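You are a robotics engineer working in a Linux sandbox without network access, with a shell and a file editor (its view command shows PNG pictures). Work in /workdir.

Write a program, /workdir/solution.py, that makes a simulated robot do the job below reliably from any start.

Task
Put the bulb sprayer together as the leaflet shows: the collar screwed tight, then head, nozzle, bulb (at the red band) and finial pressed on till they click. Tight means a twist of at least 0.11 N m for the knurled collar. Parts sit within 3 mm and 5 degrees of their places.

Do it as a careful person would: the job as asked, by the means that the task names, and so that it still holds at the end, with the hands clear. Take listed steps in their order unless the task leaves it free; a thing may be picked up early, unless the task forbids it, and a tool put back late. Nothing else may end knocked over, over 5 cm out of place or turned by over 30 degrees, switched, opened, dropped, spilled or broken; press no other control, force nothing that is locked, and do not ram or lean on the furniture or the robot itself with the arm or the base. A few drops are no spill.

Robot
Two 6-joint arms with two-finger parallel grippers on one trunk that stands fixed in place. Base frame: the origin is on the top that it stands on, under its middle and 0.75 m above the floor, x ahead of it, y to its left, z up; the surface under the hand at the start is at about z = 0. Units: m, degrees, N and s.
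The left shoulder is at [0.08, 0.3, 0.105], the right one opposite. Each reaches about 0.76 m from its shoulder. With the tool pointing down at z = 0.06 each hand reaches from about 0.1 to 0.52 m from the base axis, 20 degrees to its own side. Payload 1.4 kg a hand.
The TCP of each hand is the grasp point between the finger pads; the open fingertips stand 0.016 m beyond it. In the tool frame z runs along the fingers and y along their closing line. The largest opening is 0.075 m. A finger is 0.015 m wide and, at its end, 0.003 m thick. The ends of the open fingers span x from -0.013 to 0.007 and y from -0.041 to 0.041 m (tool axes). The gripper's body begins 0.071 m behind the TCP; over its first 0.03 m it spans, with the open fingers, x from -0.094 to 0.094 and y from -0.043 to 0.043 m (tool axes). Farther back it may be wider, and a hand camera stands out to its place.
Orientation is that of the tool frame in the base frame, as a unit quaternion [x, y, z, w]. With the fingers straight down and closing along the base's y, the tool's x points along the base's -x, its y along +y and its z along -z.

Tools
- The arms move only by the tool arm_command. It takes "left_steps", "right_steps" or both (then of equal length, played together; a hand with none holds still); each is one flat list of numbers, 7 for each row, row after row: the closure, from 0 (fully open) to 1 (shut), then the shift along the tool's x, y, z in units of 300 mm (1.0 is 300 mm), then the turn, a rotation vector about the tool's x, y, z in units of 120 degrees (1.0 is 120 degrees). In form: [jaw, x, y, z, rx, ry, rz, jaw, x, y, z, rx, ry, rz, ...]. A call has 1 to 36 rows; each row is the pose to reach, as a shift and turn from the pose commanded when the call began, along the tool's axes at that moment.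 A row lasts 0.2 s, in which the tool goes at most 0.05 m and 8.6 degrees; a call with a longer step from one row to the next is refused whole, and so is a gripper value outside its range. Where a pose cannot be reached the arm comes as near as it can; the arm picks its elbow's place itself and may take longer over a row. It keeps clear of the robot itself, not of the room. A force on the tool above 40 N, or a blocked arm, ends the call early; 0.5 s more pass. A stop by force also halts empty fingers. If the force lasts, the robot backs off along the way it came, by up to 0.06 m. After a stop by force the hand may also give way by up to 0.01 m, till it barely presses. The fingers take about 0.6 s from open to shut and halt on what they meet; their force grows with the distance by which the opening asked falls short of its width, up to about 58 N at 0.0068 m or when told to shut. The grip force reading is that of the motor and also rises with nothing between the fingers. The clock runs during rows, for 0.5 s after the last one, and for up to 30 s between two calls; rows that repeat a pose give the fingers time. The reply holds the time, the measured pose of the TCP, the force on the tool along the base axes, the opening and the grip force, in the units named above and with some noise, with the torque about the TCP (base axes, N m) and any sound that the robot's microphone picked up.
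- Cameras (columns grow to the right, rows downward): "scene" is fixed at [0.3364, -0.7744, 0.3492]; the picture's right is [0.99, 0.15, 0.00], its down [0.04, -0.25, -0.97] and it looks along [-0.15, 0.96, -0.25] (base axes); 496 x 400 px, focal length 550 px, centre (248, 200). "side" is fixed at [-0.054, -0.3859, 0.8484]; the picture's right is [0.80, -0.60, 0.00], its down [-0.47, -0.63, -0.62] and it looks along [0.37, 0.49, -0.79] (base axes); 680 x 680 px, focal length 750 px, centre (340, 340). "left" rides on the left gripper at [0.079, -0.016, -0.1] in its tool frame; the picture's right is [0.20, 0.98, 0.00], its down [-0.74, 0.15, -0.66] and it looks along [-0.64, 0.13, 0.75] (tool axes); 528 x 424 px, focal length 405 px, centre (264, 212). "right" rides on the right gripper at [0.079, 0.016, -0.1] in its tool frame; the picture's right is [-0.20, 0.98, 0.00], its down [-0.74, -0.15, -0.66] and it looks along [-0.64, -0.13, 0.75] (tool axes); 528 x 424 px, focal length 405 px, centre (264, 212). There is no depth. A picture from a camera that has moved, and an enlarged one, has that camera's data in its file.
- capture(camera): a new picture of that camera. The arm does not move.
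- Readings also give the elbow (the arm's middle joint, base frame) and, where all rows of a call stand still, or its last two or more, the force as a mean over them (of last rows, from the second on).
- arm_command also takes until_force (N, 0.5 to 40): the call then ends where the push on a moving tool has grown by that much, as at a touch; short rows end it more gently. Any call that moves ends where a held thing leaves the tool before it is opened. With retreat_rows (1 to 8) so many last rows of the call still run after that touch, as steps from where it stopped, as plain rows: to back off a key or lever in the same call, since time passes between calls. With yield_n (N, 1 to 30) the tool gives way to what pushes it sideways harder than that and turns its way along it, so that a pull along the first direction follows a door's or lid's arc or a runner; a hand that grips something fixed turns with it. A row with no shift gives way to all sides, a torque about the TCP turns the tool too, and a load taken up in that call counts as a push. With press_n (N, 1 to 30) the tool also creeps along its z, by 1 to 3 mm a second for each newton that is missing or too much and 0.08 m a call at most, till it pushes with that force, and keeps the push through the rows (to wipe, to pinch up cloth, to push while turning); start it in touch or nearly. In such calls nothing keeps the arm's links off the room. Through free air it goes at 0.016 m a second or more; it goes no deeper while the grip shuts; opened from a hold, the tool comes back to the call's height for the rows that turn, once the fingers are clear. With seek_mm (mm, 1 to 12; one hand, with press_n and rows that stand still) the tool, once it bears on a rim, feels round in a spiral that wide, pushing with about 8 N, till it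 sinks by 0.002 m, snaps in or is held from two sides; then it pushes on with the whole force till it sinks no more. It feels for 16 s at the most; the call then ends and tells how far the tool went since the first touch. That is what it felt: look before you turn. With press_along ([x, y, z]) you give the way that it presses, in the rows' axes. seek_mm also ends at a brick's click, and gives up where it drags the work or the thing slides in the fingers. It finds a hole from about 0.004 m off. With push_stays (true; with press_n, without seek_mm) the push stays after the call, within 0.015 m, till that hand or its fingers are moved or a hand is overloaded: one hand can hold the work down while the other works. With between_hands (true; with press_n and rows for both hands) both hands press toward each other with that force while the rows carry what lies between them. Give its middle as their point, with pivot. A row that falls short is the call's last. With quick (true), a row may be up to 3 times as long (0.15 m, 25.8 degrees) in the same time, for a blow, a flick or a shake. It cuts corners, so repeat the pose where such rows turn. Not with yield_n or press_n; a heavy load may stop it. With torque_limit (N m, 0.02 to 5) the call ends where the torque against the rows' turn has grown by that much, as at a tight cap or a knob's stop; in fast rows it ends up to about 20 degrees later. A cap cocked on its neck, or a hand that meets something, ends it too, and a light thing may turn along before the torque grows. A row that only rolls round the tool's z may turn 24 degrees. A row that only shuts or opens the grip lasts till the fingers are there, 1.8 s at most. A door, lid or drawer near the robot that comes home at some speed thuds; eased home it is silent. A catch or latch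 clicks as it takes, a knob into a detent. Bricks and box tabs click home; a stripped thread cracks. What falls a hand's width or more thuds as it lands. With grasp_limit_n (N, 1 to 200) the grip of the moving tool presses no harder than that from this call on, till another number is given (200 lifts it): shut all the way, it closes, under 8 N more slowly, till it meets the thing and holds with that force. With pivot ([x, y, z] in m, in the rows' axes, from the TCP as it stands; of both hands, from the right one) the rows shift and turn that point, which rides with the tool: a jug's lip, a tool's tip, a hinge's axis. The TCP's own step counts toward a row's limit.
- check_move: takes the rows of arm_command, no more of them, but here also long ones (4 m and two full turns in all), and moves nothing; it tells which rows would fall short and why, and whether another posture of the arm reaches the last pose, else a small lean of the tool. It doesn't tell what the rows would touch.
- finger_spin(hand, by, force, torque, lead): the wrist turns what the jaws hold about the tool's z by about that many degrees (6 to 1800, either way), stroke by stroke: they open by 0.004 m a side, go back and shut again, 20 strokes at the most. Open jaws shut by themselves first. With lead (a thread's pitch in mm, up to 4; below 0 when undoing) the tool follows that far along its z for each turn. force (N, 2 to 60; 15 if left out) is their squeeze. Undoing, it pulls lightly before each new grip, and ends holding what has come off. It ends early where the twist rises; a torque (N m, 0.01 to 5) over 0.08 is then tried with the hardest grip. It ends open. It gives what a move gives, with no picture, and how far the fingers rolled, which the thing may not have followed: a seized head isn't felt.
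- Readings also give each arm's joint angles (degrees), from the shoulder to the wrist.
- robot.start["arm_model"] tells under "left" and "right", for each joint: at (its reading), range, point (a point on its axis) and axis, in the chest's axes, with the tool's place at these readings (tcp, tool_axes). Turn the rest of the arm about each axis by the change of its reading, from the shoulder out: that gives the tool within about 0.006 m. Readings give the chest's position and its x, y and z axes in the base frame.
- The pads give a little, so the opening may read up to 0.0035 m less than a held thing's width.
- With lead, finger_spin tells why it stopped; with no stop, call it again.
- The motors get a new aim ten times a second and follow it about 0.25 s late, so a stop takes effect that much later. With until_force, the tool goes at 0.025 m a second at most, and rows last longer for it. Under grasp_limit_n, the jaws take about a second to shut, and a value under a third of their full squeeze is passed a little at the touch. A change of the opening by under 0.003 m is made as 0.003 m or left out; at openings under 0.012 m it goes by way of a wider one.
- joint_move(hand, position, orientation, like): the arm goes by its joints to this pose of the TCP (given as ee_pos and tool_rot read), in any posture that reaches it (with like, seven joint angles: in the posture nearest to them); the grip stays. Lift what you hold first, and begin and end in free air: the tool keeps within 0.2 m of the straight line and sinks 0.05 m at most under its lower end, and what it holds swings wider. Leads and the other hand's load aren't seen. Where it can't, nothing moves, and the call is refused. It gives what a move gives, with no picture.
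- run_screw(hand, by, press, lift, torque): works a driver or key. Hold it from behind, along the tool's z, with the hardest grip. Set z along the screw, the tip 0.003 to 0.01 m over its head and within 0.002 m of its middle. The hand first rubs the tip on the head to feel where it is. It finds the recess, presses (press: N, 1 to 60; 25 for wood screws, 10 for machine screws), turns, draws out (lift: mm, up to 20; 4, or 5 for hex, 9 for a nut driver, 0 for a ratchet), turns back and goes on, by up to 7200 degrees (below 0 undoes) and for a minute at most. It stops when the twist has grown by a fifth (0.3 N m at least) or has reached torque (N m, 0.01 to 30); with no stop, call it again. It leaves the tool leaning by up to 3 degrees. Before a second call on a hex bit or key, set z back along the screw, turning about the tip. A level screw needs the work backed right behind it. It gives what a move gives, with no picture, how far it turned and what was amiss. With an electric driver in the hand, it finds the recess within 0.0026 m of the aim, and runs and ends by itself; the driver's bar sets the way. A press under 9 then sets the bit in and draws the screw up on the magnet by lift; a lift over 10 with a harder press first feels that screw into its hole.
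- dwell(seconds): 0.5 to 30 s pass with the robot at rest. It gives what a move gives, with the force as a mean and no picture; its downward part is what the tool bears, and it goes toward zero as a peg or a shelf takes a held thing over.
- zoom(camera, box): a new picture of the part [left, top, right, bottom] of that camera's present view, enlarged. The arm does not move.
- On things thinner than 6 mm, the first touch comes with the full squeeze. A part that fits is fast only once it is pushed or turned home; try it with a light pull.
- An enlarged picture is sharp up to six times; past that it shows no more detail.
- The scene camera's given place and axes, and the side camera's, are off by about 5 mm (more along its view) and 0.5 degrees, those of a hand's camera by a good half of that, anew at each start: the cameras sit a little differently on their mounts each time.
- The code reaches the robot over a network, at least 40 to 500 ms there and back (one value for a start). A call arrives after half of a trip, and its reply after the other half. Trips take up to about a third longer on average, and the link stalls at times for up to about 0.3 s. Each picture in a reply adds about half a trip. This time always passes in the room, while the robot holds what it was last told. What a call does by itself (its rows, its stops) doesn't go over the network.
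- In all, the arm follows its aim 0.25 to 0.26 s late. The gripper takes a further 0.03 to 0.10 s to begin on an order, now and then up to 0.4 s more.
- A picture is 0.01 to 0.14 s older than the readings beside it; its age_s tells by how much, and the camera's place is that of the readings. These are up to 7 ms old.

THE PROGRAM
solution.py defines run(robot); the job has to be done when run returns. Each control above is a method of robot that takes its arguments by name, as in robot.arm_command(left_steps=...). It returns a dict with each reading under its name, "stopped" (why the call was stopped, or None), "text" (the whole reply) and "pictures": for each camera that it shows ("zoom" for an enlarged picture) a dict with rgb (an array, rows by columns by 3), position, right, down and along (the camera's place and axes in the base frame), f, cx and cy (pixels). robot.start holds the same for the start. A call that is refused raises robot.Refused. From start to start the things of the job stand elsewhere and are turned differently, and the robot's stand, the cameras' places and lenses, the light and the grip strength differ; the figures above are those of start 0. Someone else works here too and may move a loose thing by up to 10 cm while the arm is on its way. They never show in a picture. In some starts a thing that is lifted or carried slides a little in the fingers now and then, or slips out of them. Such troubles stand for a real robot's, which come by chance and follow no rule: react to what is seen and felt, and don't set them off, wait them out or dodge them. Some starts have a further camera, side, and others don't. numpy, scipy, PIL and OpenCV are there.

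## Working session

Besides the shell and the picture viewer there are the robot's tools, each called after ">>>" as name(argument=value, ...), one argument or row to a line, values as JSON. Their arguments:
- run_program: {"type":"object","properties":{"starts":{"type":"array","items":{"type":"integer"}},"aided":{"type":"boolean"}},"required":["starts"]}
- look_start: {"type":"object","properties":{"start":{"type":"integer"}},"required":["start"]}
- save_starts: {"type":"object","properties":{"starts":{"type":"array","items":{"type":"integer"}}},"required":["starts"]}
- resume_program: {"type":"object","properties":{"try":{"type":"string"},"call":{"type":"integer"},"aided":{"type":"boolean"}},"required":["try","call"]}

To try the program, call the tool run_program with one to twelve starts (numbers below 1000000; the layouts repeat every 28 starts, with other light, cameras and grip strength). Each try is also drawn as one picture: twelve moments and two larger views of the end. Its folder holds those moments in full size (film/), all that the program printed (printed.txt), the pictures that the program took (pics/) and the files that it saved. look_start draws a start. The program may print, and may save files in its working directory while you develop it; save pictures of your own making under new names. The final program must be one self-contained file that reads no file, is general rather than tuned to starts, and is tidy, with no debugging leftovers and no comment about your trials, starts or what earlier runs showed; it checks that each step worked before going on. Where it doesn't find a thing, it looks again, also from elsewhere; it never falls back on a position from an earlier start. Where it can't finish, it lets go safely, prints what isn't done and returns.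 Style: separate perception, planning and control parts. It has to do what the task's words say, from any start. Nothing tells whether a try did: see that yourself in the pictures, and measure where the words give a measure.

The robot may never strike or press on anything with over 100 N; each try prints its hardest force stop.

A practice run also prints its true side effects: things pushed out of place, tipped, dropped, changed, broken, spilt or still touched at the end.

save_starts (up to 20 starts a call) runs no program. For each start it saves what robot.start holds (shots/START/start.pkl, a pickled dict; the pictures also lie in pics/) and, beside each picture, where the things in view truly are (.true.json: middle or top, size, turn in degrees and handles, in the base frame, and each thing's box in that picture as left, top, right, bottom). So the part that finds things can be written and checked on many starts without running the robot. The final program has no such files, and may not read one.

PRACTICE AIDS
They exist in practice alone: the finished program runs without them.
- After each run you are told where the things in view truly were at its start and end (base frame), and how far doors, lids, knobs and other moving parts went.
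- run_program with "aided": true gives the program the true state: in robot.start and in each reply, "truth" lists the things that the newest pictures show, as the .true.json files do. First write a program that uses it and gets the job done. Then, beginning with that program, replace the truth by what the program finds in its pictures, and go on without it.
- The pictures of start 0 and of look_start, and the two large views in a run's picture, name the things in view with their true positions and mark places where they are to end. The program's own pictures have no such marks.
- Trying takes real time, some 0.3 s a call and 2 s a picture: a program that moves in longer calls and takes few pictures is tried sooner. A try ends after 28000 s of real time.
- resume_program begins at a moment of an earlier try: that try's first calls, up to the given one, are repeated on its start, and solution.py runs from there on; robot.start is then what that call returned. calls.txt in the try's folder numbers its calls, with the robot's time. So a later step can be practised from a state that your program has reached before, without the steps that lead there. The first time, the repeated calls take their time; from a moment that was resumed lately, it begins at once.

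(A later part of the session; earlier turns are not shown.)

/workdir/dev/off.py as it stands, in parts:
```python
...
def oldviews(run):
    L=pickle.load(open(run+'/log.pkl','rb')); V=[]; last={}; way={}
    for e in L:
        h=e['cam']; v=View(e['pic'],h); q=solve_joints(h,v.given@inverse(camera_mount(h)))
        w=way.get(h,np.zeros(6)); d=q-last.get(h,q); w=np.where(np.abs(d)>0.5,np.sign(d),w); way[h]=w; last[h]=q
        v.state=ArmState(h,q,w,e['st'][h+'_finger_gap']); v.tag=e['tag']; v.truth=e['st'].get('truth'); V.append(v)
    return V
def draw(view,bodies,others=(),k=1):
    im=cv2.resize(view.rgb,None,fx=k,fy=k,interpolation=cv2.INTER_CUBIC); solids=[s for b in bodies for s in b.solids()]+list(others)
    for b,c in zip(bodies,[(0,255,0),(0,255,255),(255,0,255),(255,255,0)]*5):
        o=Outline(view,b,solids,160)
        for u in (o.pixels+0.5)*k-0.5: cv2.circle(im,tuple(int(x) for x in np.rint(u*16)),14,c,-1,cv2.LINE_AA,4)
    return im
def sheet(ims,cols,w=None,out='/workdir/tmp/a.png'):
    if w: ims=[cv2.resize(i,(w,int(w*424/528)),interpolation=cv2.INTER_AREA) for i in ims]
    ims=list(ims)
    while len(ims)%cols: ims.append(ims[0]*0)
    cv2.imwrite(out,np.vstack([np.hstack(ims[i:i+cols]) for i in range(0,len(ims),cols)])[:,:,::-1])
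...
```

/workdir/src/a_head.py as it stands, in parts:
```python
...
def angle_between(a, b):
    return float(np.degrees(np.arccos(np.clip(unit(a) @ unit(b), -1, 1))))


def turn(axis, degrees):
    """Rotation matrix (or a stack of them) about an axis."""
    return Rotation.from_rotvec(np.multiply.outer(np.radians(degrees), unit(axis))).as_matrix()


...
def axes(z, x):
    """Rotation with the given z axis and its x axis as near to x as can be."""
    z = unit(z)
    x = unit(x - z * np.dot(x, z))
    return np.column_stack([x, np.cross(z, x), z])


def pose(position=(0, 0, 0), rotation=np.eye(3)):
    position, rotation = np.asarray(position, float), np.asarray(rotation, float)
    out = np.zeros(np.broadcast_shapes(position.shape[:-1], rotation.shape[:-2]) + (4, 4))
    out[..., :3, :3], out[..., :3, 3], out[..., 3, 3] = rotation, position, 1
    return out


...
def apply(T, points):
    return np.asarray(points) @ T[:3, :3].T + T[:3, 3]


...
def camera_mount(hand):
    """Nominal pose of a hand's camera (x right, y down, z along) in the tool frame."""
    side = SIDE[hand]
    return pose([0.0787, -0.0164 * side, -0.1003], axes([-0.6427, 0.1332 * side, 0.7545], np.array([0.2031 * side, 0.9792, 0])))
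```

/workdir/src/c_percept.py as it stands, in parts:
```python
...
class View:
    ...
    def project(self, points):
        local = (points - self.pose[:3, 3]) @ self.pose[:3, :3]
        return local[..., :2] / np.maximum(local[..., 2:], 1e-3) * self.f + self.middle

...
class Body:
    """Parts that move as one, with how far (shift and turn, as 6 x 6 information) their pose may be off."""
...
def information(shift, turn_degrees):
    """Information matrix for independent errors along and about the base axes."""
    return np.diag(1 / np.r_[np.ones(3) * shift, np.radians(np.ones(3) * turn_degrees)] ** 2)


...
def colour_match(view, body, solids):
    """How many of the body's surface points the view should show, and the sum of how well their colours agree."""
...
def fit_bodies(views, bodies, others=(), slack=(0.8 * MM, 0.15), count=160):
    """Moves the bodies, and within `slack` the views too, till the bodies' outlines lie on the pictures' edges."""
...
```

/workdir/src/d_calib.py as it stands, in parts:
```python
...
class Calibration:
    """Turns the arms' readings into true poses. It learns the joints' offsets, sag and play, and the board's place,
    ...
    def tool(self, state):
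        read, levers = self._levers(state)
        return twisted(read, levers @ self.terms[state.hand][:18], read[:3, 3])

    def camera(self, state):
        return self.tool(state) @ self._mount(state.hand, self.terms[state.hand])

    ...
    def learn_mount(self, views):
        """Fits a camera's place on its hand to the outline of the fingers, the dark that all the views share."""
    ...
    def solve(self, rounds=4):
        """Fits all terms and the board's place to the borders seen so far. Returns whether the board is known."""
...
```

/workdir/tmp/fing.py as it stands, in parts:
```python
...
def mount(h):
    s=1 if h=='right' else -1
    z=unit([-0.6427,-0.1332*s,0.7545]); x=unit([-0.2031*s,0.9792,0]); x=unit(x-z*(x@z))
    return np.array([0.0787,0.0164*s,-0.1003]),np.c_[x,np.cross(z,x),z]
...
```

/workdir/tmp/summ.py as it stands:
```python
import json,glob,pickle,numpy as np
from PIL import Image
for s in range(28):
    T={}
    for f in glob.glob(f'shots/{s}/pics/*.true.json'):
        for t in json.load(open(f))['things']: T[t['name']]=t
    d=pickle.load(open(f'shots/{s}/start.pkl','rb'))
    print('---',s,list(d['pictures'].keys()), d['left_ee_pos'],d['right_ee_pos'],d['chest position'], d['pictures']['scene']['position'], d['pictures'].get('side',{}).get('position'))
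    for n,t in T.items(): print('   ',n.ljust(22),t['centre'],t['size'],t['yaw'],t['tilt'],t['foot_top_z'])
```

View /workdir/start0/pics/000_side.png

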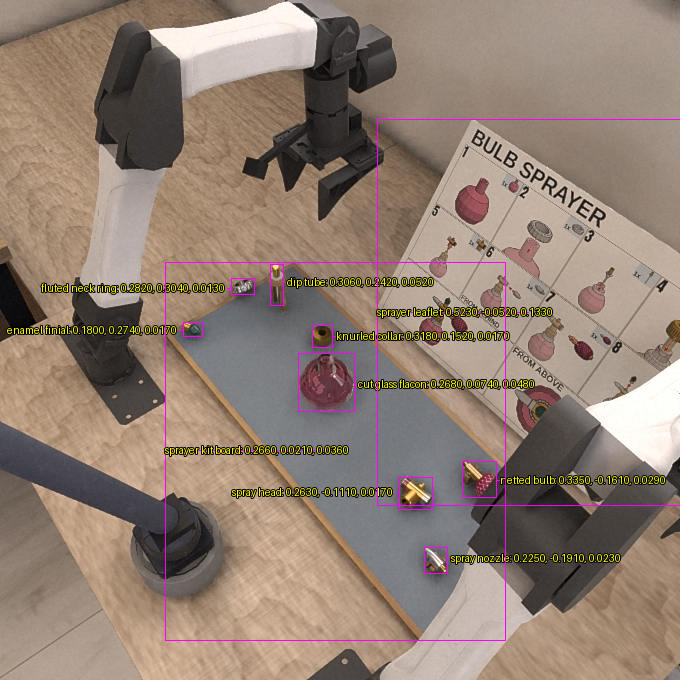

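```bash
cd /workdir; python3 tmp/summ.py | head -60; cat tmp/t8.py; ls runs; ls tmp | head -80; cat shots/0/pics/*side*.true.json | head -c 3000
```

```text
--- 0 ['scene', 'right', 'left', 'side'] [0.3984, 0.2973, 0.1318] [0.3984, -0.2978, 0.131] [-0.0001, 0.0, 0.105] [ 0.3364 -0.7744  0.3492] [-0.054  -0.3859  0.8484]
    cut glass flacon       [0.268, 0.074, 0.048] [0.072, 0.068, 0.078] -116.0 0 [0.009, 0.087]
    fluted neck ring       [0.282, 0.304, 0.013] [0.034, 0.034, 0.01] -62.0 35 [-0.004, 0.03]
    dip tube               [0.306, 0.242, 0.052] [0.018, 0.018, 0.08] -89.0 0 [0.012, 0.092]
    knurled collar         [0.318, 0.152, 0.017] [0.028, 0.028, 0.016] -89.0 0 [0.009, 0.025]
    spray head             [0.263, -0.111, 0.017] [0.038, 0.018, 0.038] 100.0 101 [0.005, 0.03]
    spray nozzle           [0.225, -0.191, 0.023] [0.013, 0.013, 0.034] 167.0 90 [0.017, 0.03]
    netted bulb            [0.335, -0.161, 0.029] [0.034, 0.034, 0.083] 93.0 90 [0.012, 0.046]
    enamel finial          [0.18, 0.274, 0.017] [0.017, 0.017, 0.026] -1.0 99 [0.005, 0.029]
    sprayer leaflet        [0.523, -0.052, 0.133] [0.42, 0.193, 0.265] -88.0 0 [0.0, 0.265]
    sprayer kit board      [0.266, 0.021, 0.036] [0.56, 0.23, 0.072] -89.0 0 [0.0, 0.072]
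--- 1 ['scene', 'right', 'left', 'side'] [0.3986, 0.2973, 0.1263] [0.3998, -0.2975, 0.131] [-0.0001, 0.0001, 0.1049] [-0.187  -0.3783  0.751 ] [-0.5019  0.8559  1.2656]
    cut glass flacon       [0.261, 0.075, 0.048] [0.072, 0.068, 0.078] -69.0 0 [0.009, 0.087]
    fluted neck ring       [0.232, 0.203, 0.014] [0.034, 0.034, 0.01] 145.0 0 [0.009, 0.019]
    dip tube               [0.347, 0.305, 0.052] [0.018, 0.018, 0.08] -87.0 0 [0.012, 0.092]
    knurled collar         [0.378, 0.223, 0.017] [0.028, 0.028, 0.016] -128.0 0 [0.009, 0.025]
    spray head             [0.329, -0.067, 0.017] [0.038, 0.018, 0.038] -29.0 101 [0.005, 0.03]
    spray nozzle           [0.276, -0.13, 0.023] [0.013, 0.013, 0.034] 169.0 90 [0.017, 0.03]
    netted bulb            [0.385, -0.097, 0.029] [0.034, 0.034, 0.083] 94.0 90 [0.012, 0.046]
    enamel finial          [0.214, 0.255, 0.017] [0.017, 0.017, 0.026] -160.0 99 [0.007, 0.028]
    sprayer kit board      [0.312, 0.083, 0.036] [0.56, 0.23, 0.072] -87.0 0 [0.0, 0.072]
    sprayer leaflet        [0.581, -0.023, 0.133] [0.42, 0.193, 0.265] -93.0 0 [0.0, 0.265]
--- 2 ['scene', 'right', 'left', 'side'] [0.3982, 0.2973, 0.1315] [0.3997, -0.2976, 0.1306] [0.0, -0.0, 0.1049] [ 0.3904 -0.7311  0.5148] [-0.1783  0.4454  0.7992]
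    cut glass flacon       [0.329, -0.016, 0.048] [0.072, 0.068, 0.078] 141.0 0 [0.009, 0.087]
    fluted neck ring       [0.163, 0.199, 0.014] [0.034, 0.034, 0.01] -91.0 0 [0.009, 0.019]
    dip tube               [0.308, 0.22, 0.052] [0.018, 0.018, 0.08] -90.0 0 [0.012, 0.092]
    knurled collar         [0.33, 0.136, 0.017] [0.028, 0.028, 0.016] -45.0 0 [0.009, 0.025]
    spray head             [0.161, -0.144, 0.017] [0.038, 0.018, 0.038] -14.0 101 [0.005, 0.03]
    spray nozzle           [0.218, -0.211, 0.023] [0.013, 0.013, 0.034] 166.0 90 [0.017, 0.03]
    netted bulb            [0.328, -0.184, 0.029] [0.034, 0.034, 0.083] 92.0 90 [0.012, 0.046]
    enamel finial          [0.126, 0.243, 0.013] [0.017, 0.017, 0.026] -157.0 180 [0.0, 0.026]
    sprayer leaflet        [0.525, -0.048, 0.133] [0.42, 0.193, 0.265] -93.0 0 [0.0, 0.265]
    sprayer kit board      [0.263, 0.0, 0.036] [0.56, 0.23, 0.072] -90.0 0 [0.0, 0.072]
--- 3 ['scene', 'right', 'left', 'side'] [0.3972, 0.2975, 0.1331] [0.3989, -0.2975, 0.1311] [0.0002, -0.0, 0.105] [-0.2614 -0.5688  0.6612] [-0.3637  0.8219  0.8934]
    cut glass flacon       [0.248, 0.08, 0.048] [0.072, 0.068, 0.078] 142.0 0 [0.009, 0.087]
    fluted neck ring       [0.19, -0.05, 0.014] [0.034, 0.034, 0.01] 25.0 0 [0.009, 0.019]
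    dip tube               [0.308, 0.27, 0.052] [0.018, 0.018, 0.08] -90.0 0 [0.012, 0.092]
    knurled collar         [0.319, 0.196, 0.017] [0.028, 0.028, 0.016] 66.0 0 [0.009, 0.025]
    spray head             [0.125, -0.118, 0.008] [0.038, 0.018, 0.038] -79.0 101 [-0.004, 0.021]
    spray nozzle           [0.218, -0.161, 0.023] [0.013, 0.013, 0.034] 166.0 90 [0.017, 0.03]
    netted bulb            [0.328, -0.134, 0.029] [0.034, 0.034, 0.083] 92.0 90 [0.012, 0.046]
    enamel finial          [0.119, 0.285, 0.008] [0.017, 0.017, 0.026] -169.0 99 [-0.004, 0.02]
    sprayer leaflet        [0.509, 0.087, 0.133] [0.42, 0.193, 0.265] -92.0 0 [0.0, 0.265]
    sprayer kit board      [0.263, 0.05, 0.036] [0.56, 0.23, 0.072] -90.0 0 [0.0, 0.072]
--- 4 ['scene', 'right', 'left', 'side'] [0.3984, 0.2975, 0.1357] [0.3986, -0.2973, 0.1311] [-0.0, 0.0001, 0.1049] [-3.000e-04 -4.467e-01  8.755e-01] [0.355  0.799  0.3915]
    cut glass flacon       [0.366, 0.026, 0.048] [0.072, 0.068, 0.078] -152.0 0 [0.009, 0.087]
    fluted neck ring       [0.267, 0.254, 0.014] [0.034, 0.034, 0.01] 124.0 0 [0.009, 0.019]
    dip tube               [0.358, 0.27, 0.052] [0.018, 0.018, 0.08] -90.0 0 [0.012, 0.092]
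    knurled collar         [0.368, 0.18, 0.017] [0.028, 0.028, 0.016] -90.0 0 [0.009, 0.025]
    spray head             [0.179, -0.078, 0.011] [0.038, 0.018, 0.038] 160.0 82 [-0.005, 0.028]
    spray nozzle           [0.268, -0.161, 0.023] [0.013, 0.013, 0.034] 166.0 90 [0.017, 0.03]
    netted bulb            [0.378, -0.134, 0.029] [0.034, 0.034, 0.083] 92.0 90 [0.012, 0.046]
    enamel finial          [0.205, 0.224, 0.017] [0.017, 0.017, 0.026] -42.0 99 [0.005, 0.029]
    sprayer leaflet        [0.558, 0.119, 0.133] [0.42, 0.193, 0.265] -86.0 0 [0.0, 0.265]
    sprayer kit board      [0.313, 0.05, 0.036] [0.56, 0.23, 0.072] -90.0 0 [0.0, 0.072]
--- 5 ['scene', 'right', 'left', 'side'] [0.3996, 0.2975, 0.1224] [0.3972, -0.2977, 0.1298] [0.0, 0.0001, 0.1048] [ 0.1557 -0.7836  0.326 ] [ 0.4978 -1.0458  1.3064]
    cut glass flacon       [0.233, 0.082, 0.048] [0.072, 0.068, 0.078] 39.0 0 [0.009, 0.087]
    fluted neck ring       [0.19, 0.205, 0.014] [0.034, 0.034, 0.01] 71.0 0 [0.009, 0.019]
    dip tube               [0.304, 0.271, 0.052] [0.018, 0.018, 0.08] -89.0 0 [0.012, 0.092]
    knurled collar         [0.374, 0.199, 0.017] [0.028, 0.028, 0.016] -10.0 0 [0.009, 0.025]
exec(open('dev/off.py').read())
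for run in ['runs/007_start0','runs/007_start9','runs/007_start12','runs/008_start9','runs/008_start2']:
    V=[v for v in oldviews(run) if v.tag=='cal']; c=Calibration(); t=time.time()
    for h in HANDS: c.learn_mount([v for v in V if v.hand==h][:4]); print((c.mount[h]-camera_mount(h))[:3,3]*1000,end='')
    t1=time.time()
    for v in V: c.add(v)
    t2=time.time(); print(c.solve(),c.board,c.misfit,sum(len(s[3]) for s in c.sights),t1-t,t2-t1,time.time()-t2)
    for h in HANDS: x=c.terms[h]; print('  ',np.degrees(x[:18]).round(2),(x[18:21]*1000).round(1),np.degrees(x[21:]).round(2))
    # subset accuracy
    for n in [4,6,10]:
        d=Calibration(); d.mount=c.mount
        for h in HANDS:
            W=[v for v in V if v.hand==h]
            for v in W[::max(1,len(W)//n)][:n]: d.add(v)
        d.solve()
        E=np.array([twist_between(c.tool(v.state),d.tool(v.state),c.tool(v.state)[:3,3]) for v in V]); print('     ',n,E[:,:3].mean(0)*1000,E[:,:3].std(0)*1000,np.degrees(np.sqrt((E[:,3:]**2).mean(0))))
003_start2
004_start0
004_start4
005_start0
006_start0
007_start0
007_start12
007_start9
008_start12
008_start2
008_start9
a.png
am.py
b.png
cal.py
fing.py
m0.png
m1.png
m2.png
m3.png
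mm.py
mont.py
rect.py
summ.py
t1.py
t2.py
t3.py
t4.py
t5.py
t6.py
t7.py
t8.py
{"time_s": 0.0, "things": [{"name": "cut glass flacon", "centre": [0.268, 0.074, 0.048], "size": [0.072, 0.068, 0.078], "yaw": -116.0, "tilt": 0, "foot_top_z": [0.009, 0.087], "box": [298, 353, 354, 411]}, {"name": "fluted neck ring", "centre": [0.282, 0.304, 0.013], "size": [0.034, 0.034, 0.01], "yaw": -62.0, "tilt": 35, "foot_top_z": [-0.004, 0.03], "box": [231, 278, 254, 294]}, {"name": "dip tube", "centre": [0.306, 0.242, 0.052], "size": [0.018, 0.018, 0.08], "yaw": -89.0, "tilt": 0, "foot_top_z": [0.012, 0.092], "box": [270, 264, 283, 305]}, {"name": "knurled collar", "centre": [0.318, 0.152, 0.017], "size": [0.028, 0.028, 0.016], "yaw": -89.0, "tilt": 0, "foot_top_z": [0.009, 0.025], "box": [312, 325, 332, 347]}, {"name": "spray head", "centre": [0.263, -0.111, 0.017], "size": [0.038, 0.018, 0.038], "yaw": 100.0, "tilt": 101, "foot_top_z": [0.005, 0.03], "box": [399, 477, 432, 509]}, {"name": "spray nozzle", "centre": [0.225, -0.191, 0.023], "size": [0.013, 0.013, 0.034], "yaw": 167.0, "tilt": 90, "foot_top_z": [0.017, 0.03], "box": [424, 547, 447, 573]}, {"name": "netted bulb", "centre": [0.335, -0.161, 0.029], "size": [0.034, 0.034, 0.083], "yaw": 93.0, "tilt": 90, "foot_top_z": [0.012, 0.046], "box": [462, 461, 496, 497]}, {"name": "enamel finial", "centre": [0.18, 0.274, 0.017], "size": [0.017, 0.017, 0.026], "yaw": -1.0, "tilt": 99, "foot_top_z": [0.005, 0.029], "box": [183, 322, 202, 336]}, {"name": "sprayer leaflet", "centre": [0.523, -0.052, 0.133], "size": [0.42, 0.193, 0.265], "yaw": -88.0, "tilt": 0, "foot_top_z": [0.0, 0.265], "box": [377, 119, 680, 505]}, {"name": "sprayer kit board", "centre": [0.266, 0.021, 0.036], "size": [0.56, 0.23, 0.072], "yaw": -89.0, "tilt": 0, "foot_top_z":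 [0.0, 0.072], "box": [165, 262, 505, 640]}]}Traceback (most recent call last):
  File "/workdir/tmp/summ.py", line 9, in <module>
    for n,t in T.items(): print('   ',n.ljust(22),t['centre'],t['size'],t['yaw'],t['tilt'],t['foot_top_z'])
                          ~~~~~^^^^^^^^^^^^^^^^^^^^^^^^^^^^^^^^^^^^^^^^^^^^^^^^^^^^^^^^^^^^^^^^^^^^^^^^^^^^
BrokenPipeError: [Errno 32] Broken pipe
```

```bash
cd /workdir; ls runs/003_start2/pics runs/004_start0/pics runs/004_start4/pics | head -120; cat tmp/mm.py; cat tmp/rect.py
```

```text
runs/003_start2/pics:
000_left.json
000_left.png
000_right.json
000_right.png
000_scene.json
000_scene.png
000_side.json
000_side.png
001_zoom.json
001_zoom.png
002_zoom.json
002_zoom.png
003_zoom.json
003_zoom.png
004_zoom.json
004_zoom.png
005_zoom.json
005_zoom.png
006_zoom.json
006_zoom.png
007_zoom.json
007_zoom.png
008_zoom.json
008_zoom.png

runs/004_start0/pics:
000_left.json
000_left.png
000_right.json
000_right.png
000_scene.json
000_scene.png
000_side.json
000_side.png
001_zoom.json
001_zoom.png
002_zoom.json
002_zoom.png
003_zoom.json
003_zoom.png
004_zoom.json
004_zoom.png
005_zoom.json
005_zoom.png
006_zoom.json
006_zoom.png
007_zoom.json
007_zoom.png
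008_zoom.json
008_zoom.png

runs/004_start4/pics:
000_left.json
000_left.png
000_right.json
000_right.png
000_scene.json
000_scene.png
000_side.json
000_side.png
001_zoom.json
001_zoom.png
002_zoom.json
002_zoom.png
003_zoom.json
003_zoom.png
004_zoom.json
004_zoom.png
005_zoom.json
005_zoom.png
006_zoom.json
006_zoom.png
007_zoom.json
007_zoom.png
009_zoom.json
009_zoom.png
import sys
from PIL import Image
# usage: mm.py out cols size files...
out,cols,size=sys.argv[1],int(sys.argv[2]),int(sys.argv[3]); fs=sys.argv[4:]
ims=[Image.open(f).convert('RGB') for f in fs]
ims=[im.resize((size,int(size*im.size[1]/im.size[0])),Image.LANCZOS) for im in ims]
h=max(i.size[1] for i in ims)
M=Image.new('RGB',(cols*size,h*((len(ims)+cols-1)//cols)))
for n,im in enumerate(ims): M.paste(im,((n%cols)*size,(n//cols)*h))
M.save(out)
exec(open('dev/base0.py').read()); exec(open('dev/kin.py').read()); exec(open('dev/base1.py').read())
import cv2,json,glob
def loadpic(f):
    p={k:(np.array(v) if isinstance(v,list) else v) for k,v in json.load(open(f[:-4]+'.json')).items()}; p['rgb']=cv2.imread(f)[:,:,::-1].copy(); return p
def rect(p,c,ax,hz,hr,k=12):
    c=np.array(c,float); ax=unit(ax); v=unit(c-p['position']); s=unit(np.cross(v,ax))
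    z,r=np.meshgrid(np.arange(hz,-hz,-1/k),np.arange(-hr,hr,1/k),indexing='ij')
    X=c+(z[...,None]*ax+r[...,None]*s)/1000; u,w=proj(p,X)
    im=cv2.remap(p['rgb'],u.astype(np.float32),w.astype(np.float32),cv2.INTER_CUBIC)
    o=im.copy()
    for a in range(-int(hz)//5*5,int(hz)+1,5):
        y=int((hz-a)*k); cv2.line(o,(0,y),(im.shape[1],y),(0,255,0),1); cv2.putText(im,str(a),(0,y),0,0.45,(0,0,0),1)
    for a in range(-int(hr)//5*5,int(hr)+1,5):
        y=int((hr+a)*k); cv2.line(o,(y,0),(y,im.shape[0]),(0,255,0),1); cv2.putText(im,str(a),(y,12),0,0.45,(0,0,0),1)
    return cv2.addWeighted(im,0.7,o,0.3,0)
```

```bash
cd /workdir; python3 tmp/mm.py tmp/a.png 4 400 runs/003_start2/pics/00[1-8]_zoom.png runs/004_start0/pics/00[1-8]_zoom.png
```

```text
(no output)
```

View /workdir/tmp/a.png

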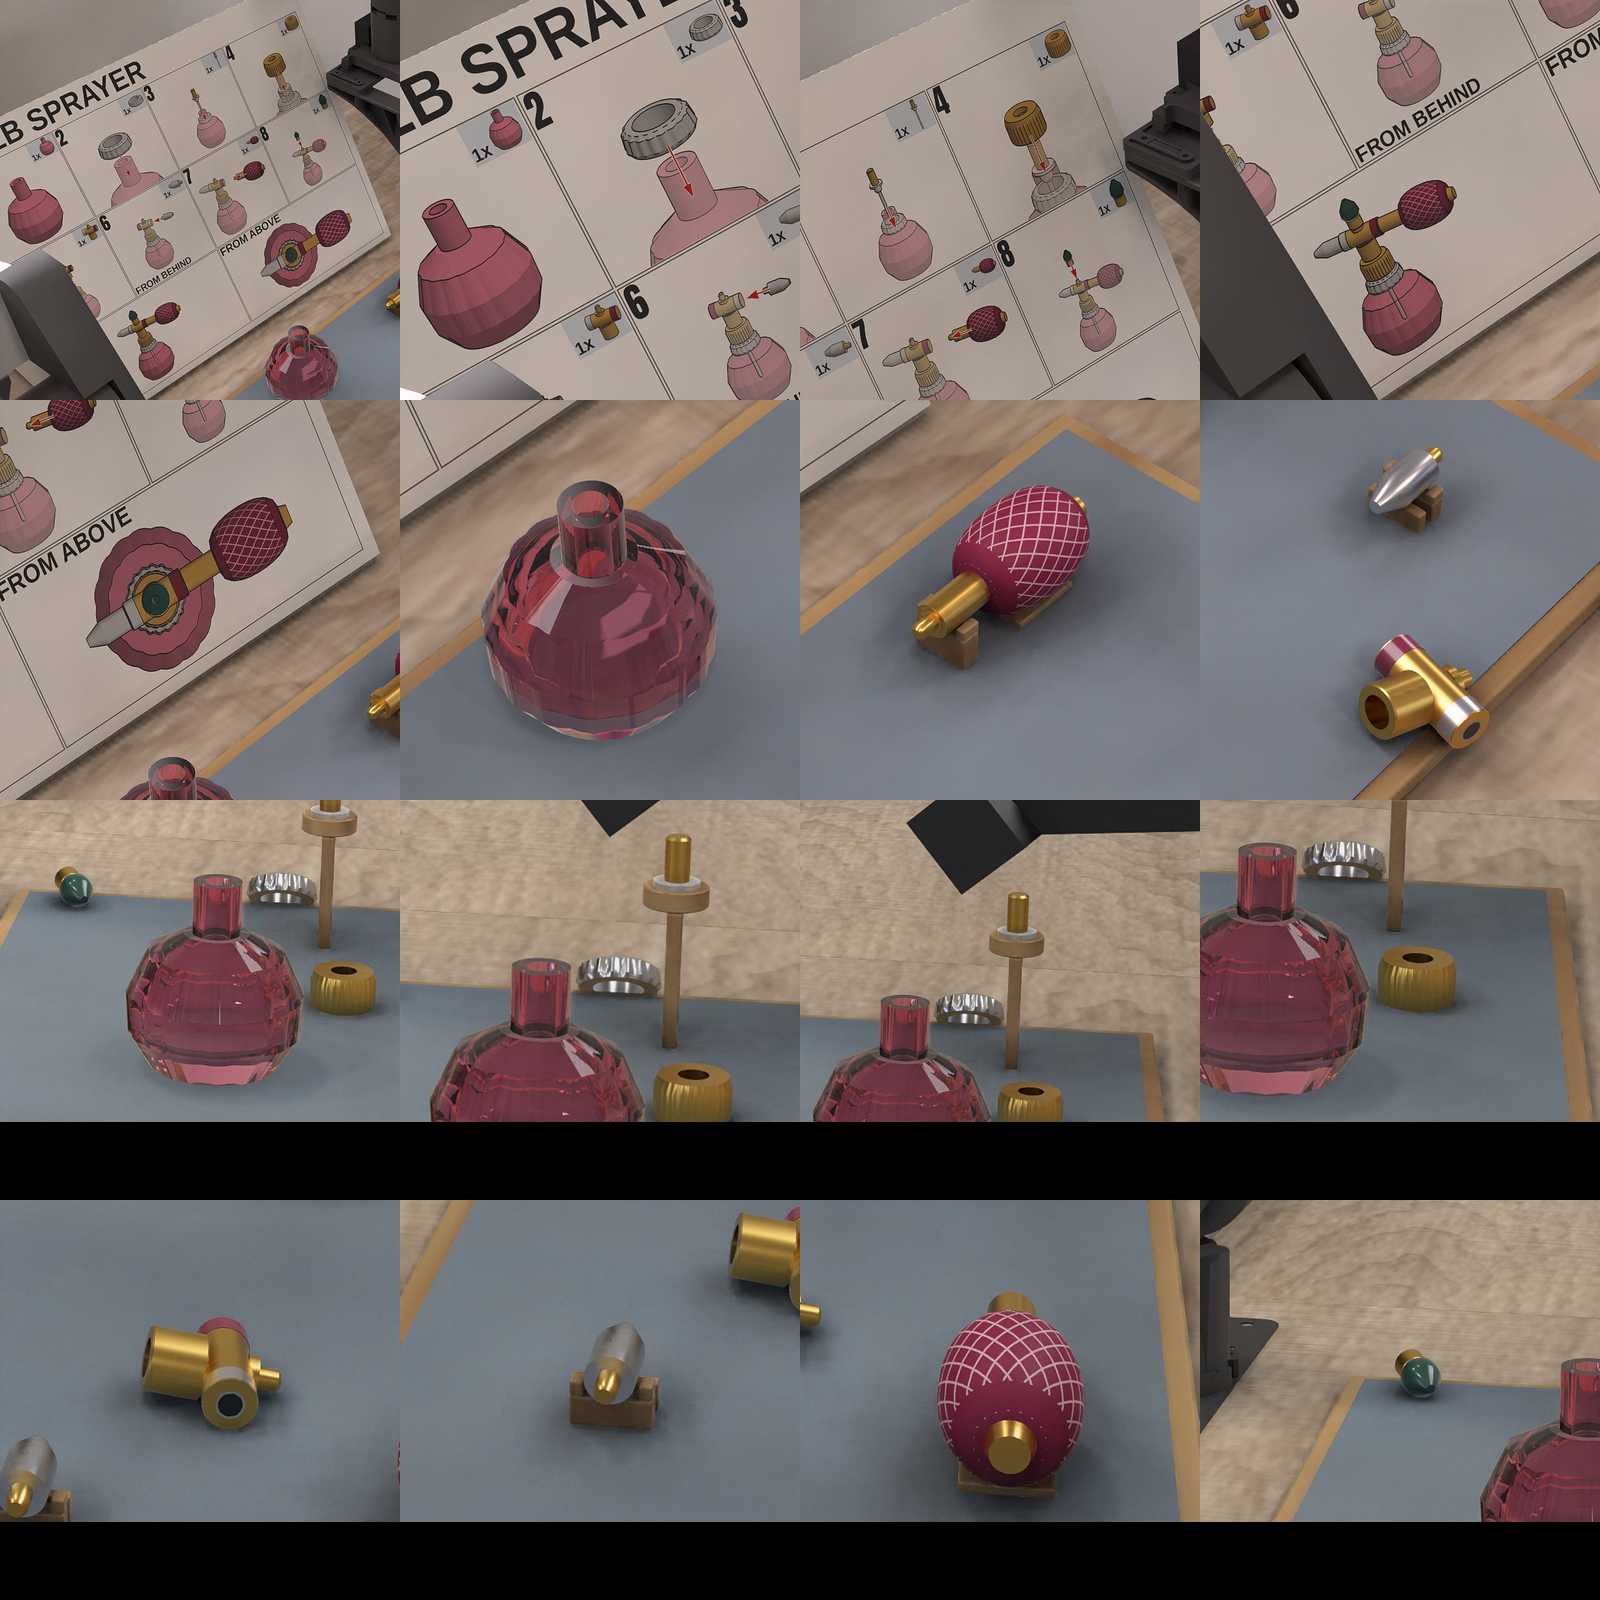

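```bash
cd /workdir; python3 tmp/mm.py tmp/a.png 7 228 $(for i in $(seq 0 27); do ls shots/$i/pics/*left.png; done)
```

```text
(no output)
```

View /workdir/tmp/a.png

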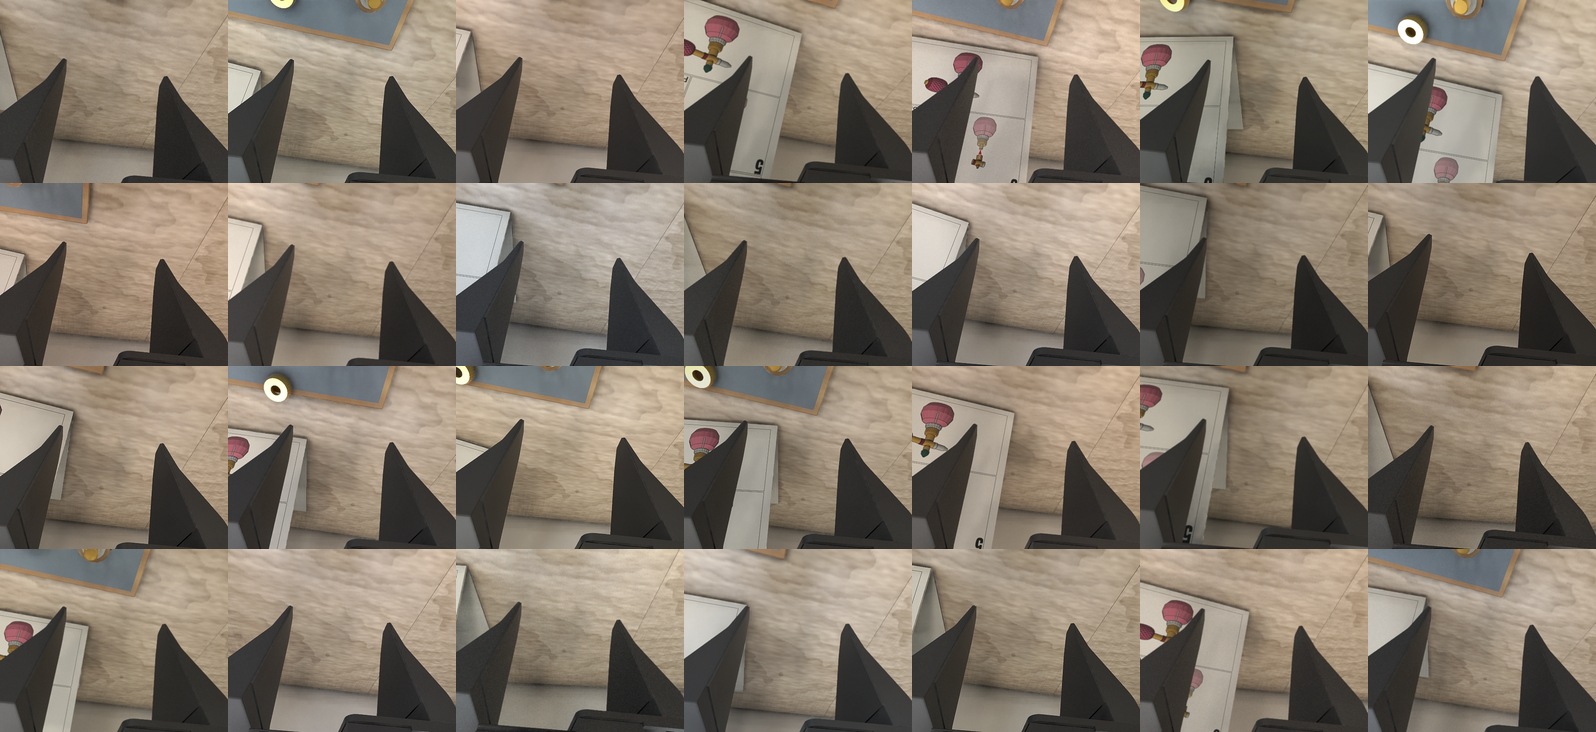

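```bash
cd /workdir; cat > tmp/t9.py <<'EOF'
exec(open('dev/off.py').read())
def load(run):
    V=oldviews(run); c=Calibration()
    C=[v for v in V if v.tag=='cal']
    for h in HANDS: c.learn_mount([v for v in C if v.hand==h][:12])
    for v in C: c.add(v)
    c.solve(); print(run,c.board,c.misfit,[((c.mount[h]-camera_mount(h))[:3,3]*1000).round(1) for h in HANDS])
    for v in V:
        v.pose=c.camera(v.state); v.grippers=[(c.tool(v.state),v.state.gap)]
    return V,c
if __name__=='__main__':
  out={}
  for run in ['runs/008_start2','runs/008_start9','runs/008_start12']:
    V,c=load(run); out[run]=(V,c)
    T={t['name'].split()[-1]:t for t in V[0].truth}
    ims=[]
    for n in SHAPES:
        for v in [v for v in V if v.tag==n]:
            im=v.rgb.copy()
            if n in T:
                u=v.project(np.array(T[n]['centre'])); cv2.circle(im,tuple(int(x) for x in u),4,(0,255,0),-1)
            ims.append(im)
    sheet(ims,6,264,'tmp/m%d.png'%len(out))
EOF
python3 tmp/t9.py; python3 -c "
import pickle
L=pickle.load(open('/workdir/runs/008_start9/log.pkl','rb'))
print([t['name'] for t in L[0]['st']['truth']], len(L))
import json,glob
for s in (2,9,12):
  for f in glob.glob('/workdir/shots/%d/pics/*scene*.true.json'%s): print(s,[(t['name'].split()[-1],t['centre'],t['yaw'],t['tilt']) for t in json.load(open(f))['things']])
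"
```

```text
runs/008_start2 [ 0.2584 -0.0074 -1.7104] 0.5489239722196759 [array([ 0.2, -0.3,  0.6]), array([ 1.4, -6.1,  3.4])]
runs/008_start9 [0.2633 0.0011 0.0137] 0.4033783490097276 [array([ 1.8, -0.8, -1.5]), array([ 1.4, -1. ,  0.8])]
runs/008_start12 [0.2654 0.0096 0.8513] 0.2782458167371024 [array([-1.1, -0.3,  0. ]), array([-1.6,  1.3, -1.3])]
['cut glass flacon', 'fluted neck ring', 'dip tube', 'knurled collar', 'spray head', 'spray nozzle', 'netted bulb', 'enamel finial', 'sprayer kit board', 'sprayer leaflet'] 48
2 [('flacon', [0.329, -0.016, 0.048], 141.0, 0), ('ring', [0.163, 0.199, 0.014], -91.0, 0), ('tube', [0.308, 0.22, 0.052], -90.0, 0), ('collar', [0.33, 0.136, 0.017], -45.0, 0), ('head', [0.161, -0.144, 0.017], -14.0, 101), ('nozzle', [0.218, -0.211, 0.023], 166.0, 90), ('bulb', [0.328, -0.184, 0.029], 92.0, 90), ('finial', [0.126, 0.243, 0.013], -157.0, 180), ('leaflet', [0.525, -0.048, 0.133], -93.0, 0), ('board', [0.263, 0.0, 0.036], -90.0, 0)]
9 [('flacon', [0.258, -0.027, 0.048], -38.0, 0), ('ring', [0.313, 0.264, 0.014], -101.0, 0), ('tube', [0.308, 0.22, 0.052], -90.0, 0), ('collar', [0.34, 0.147, 0.017], -18.0, 0), ('head', [0.2, -0.138, 0.017], -112.0, 101), ('nozzle', [0.218, -0.211, 0.023], 167.0, 90), ('bulb', [0.328, -0.184, 0.029], 92.0, 90), ('finial', [0.261, 0.182, 0.017], -80.0, 99), ('leaflet', [0.533, 0.013, 0.133], -87.0, 0), ('board', [0.263, 0.0, 0.036], -90.0, 0)]
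12 [('flacon', [0.209, 0.093, 0.048], 51.0, 0), ('ring', [0.217, -0.102, 0.014], 107.0, 0), ('tube', [0.31, 0.227, 0.052], -90.0, 0), ('collar', [0.321, 0.137, 0.017], -90.0, 0), ('head', [0.158, -0.11, 0.017], 128.0, 101), ('nozzle', [0.223, -0.204, 0.023], 167.0, 90), ('bulb', [0.333, -0.176, 0.029], 92.0, 90), ('finial', [0.262, 0.166, 0.017], 162.0, 99), ('leaflet', [0.509, 0.038, 0.133], -88.0, 0), ('board', [0.267, 0.007, 0.036], -90.0, 0)]
```

View /workdir/tmp/m2.png

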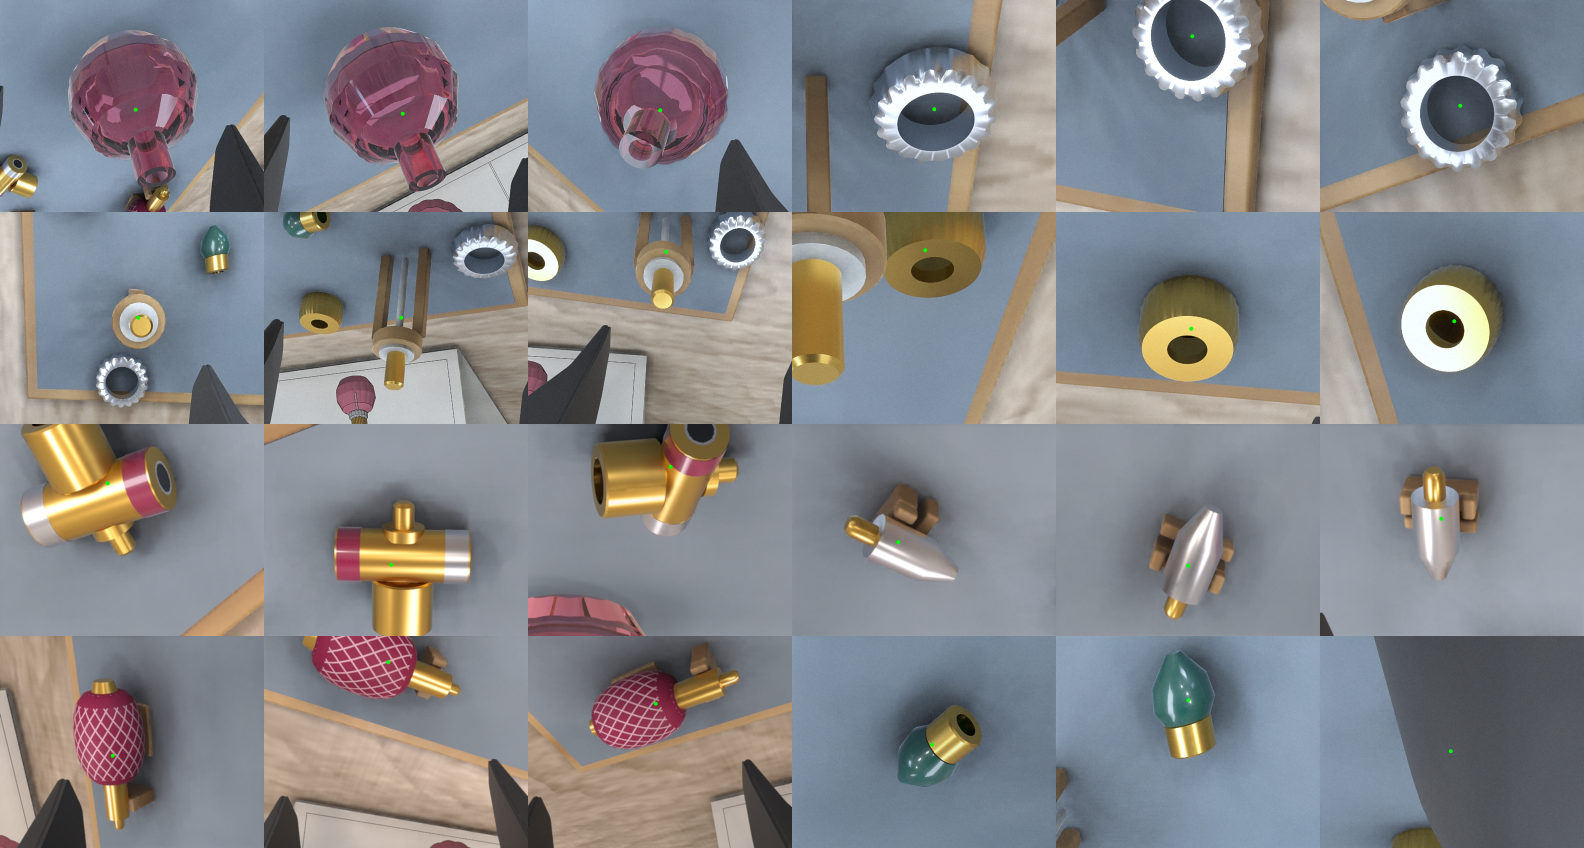

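```bash
cd /workdir; cat > tmp/t10.py <<'EOF'
__name__='x'
exec(open('tmp/t9.py').read())
def init(n,t,W):
    S=SHAPES[n]; c=np.array(t['centre'])
    if n in('flacon','ring','tube','collar'): Rs=[np.eye(3)]
    elif n=='nozzle': Rs=[axes(Y,Z)]
    elif n=='bulb': Rs=[axes(-Y,Z)]
    elif t['tilt']==180: Rs=[axes(-Z,X)]
    else: Rs=[turn(Z,a)@turn(X,t['tilt'])@turn(Z,f) for a in range(0,360,10) for f in ((0,180) if n=='head' else (0,))]
    best=None
    for R in Rs:
        b=Body([(S,np.eye(4))],pose(c-R@S.centre,R),information(4*MM,6),reach=5*MM)
        s=np.sum([colour_match(v,b,[]) for v in W],0) if len(Rs)>1 else (1,1); s=s[1]/max(s[0],1)
        if best is None or s>best[0]: best=(s,b)
    return best[1]
def fitall(runs,names=None):
  res={}
  for run in runs:
    V,c=load(run); T={t['name'].split()[-1]:t for t in V[0].truth}
    for n in names or SHAPES:
        W=[v for v in V if v.tag==n]
        b=init(n,T[n],W); t=time.time()
        fit_bodies(W,[b],slack=(1.5*MM,0.3))
        print(n.ljust(7),(apply(b.pose,SHAPES[n].centre)-T[n]['centre'])*1000,round(angle_between(b.pose[:3,2],Z),1),'sup %.2f col %.2f n %d t %.1f'%(b.support,b.colour,b.count,time.time()-t))
        res[run,n]=(b,W)
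  return res
if len(sys.argv)>1:
  res=fitall(['runs/008_start'+sys.argv[1]])
  ims=[draw(v,[b]) for b,W in res.values() for v in W]
  sheet(ims[:12],3,None,'tmp/m1.png'); sheet(ims[12:],3,None,'tmp/m2.png')
EOF
python3 tmp/t10.py 9
```

```text
runs/008_start9 [0.2633 0.0011 0.0137] 0.4033783490097276 [array([ 1.8, -0.8, -1.5]), array([ 1.4, -1. ,  0.8])]
flacon  [ 0.859  -1.9474  1.492 ] 0.7 sup 0.51 col 0.76 n 499 t 0.2
ring    [-0.6303  0.5778  1.0433] 0.5 sup 0.52 col 0.84 n 628 t 0.2
tube    [ 0.5587 -0.387   1.1993] 0.5 sup 0.73 col 0.97 n 176 t 0.1
collar  [ 0.1933 -0.2278  0.5097] 1.0 sup 0.71 col 0.91 n 539 t 0.2
head    [0.2859 3.6568 2.7672] 100.4 sup 0.41 col 0.93 n 572 t 0.2
nozzle  [0.1266 0.8923 3.5935] 89.5 sup 0.77 col 0.96 n 290 t 0.1
bulb    [0.7038 1.2907 0.0453] 90.0 sup 0.65 col 0.96 n 307 t 0.2
finial  [ 0.8587 -0.6196  0.6282] 97.5 sup 0.48 col 0.60 n 339 t 0.1
```

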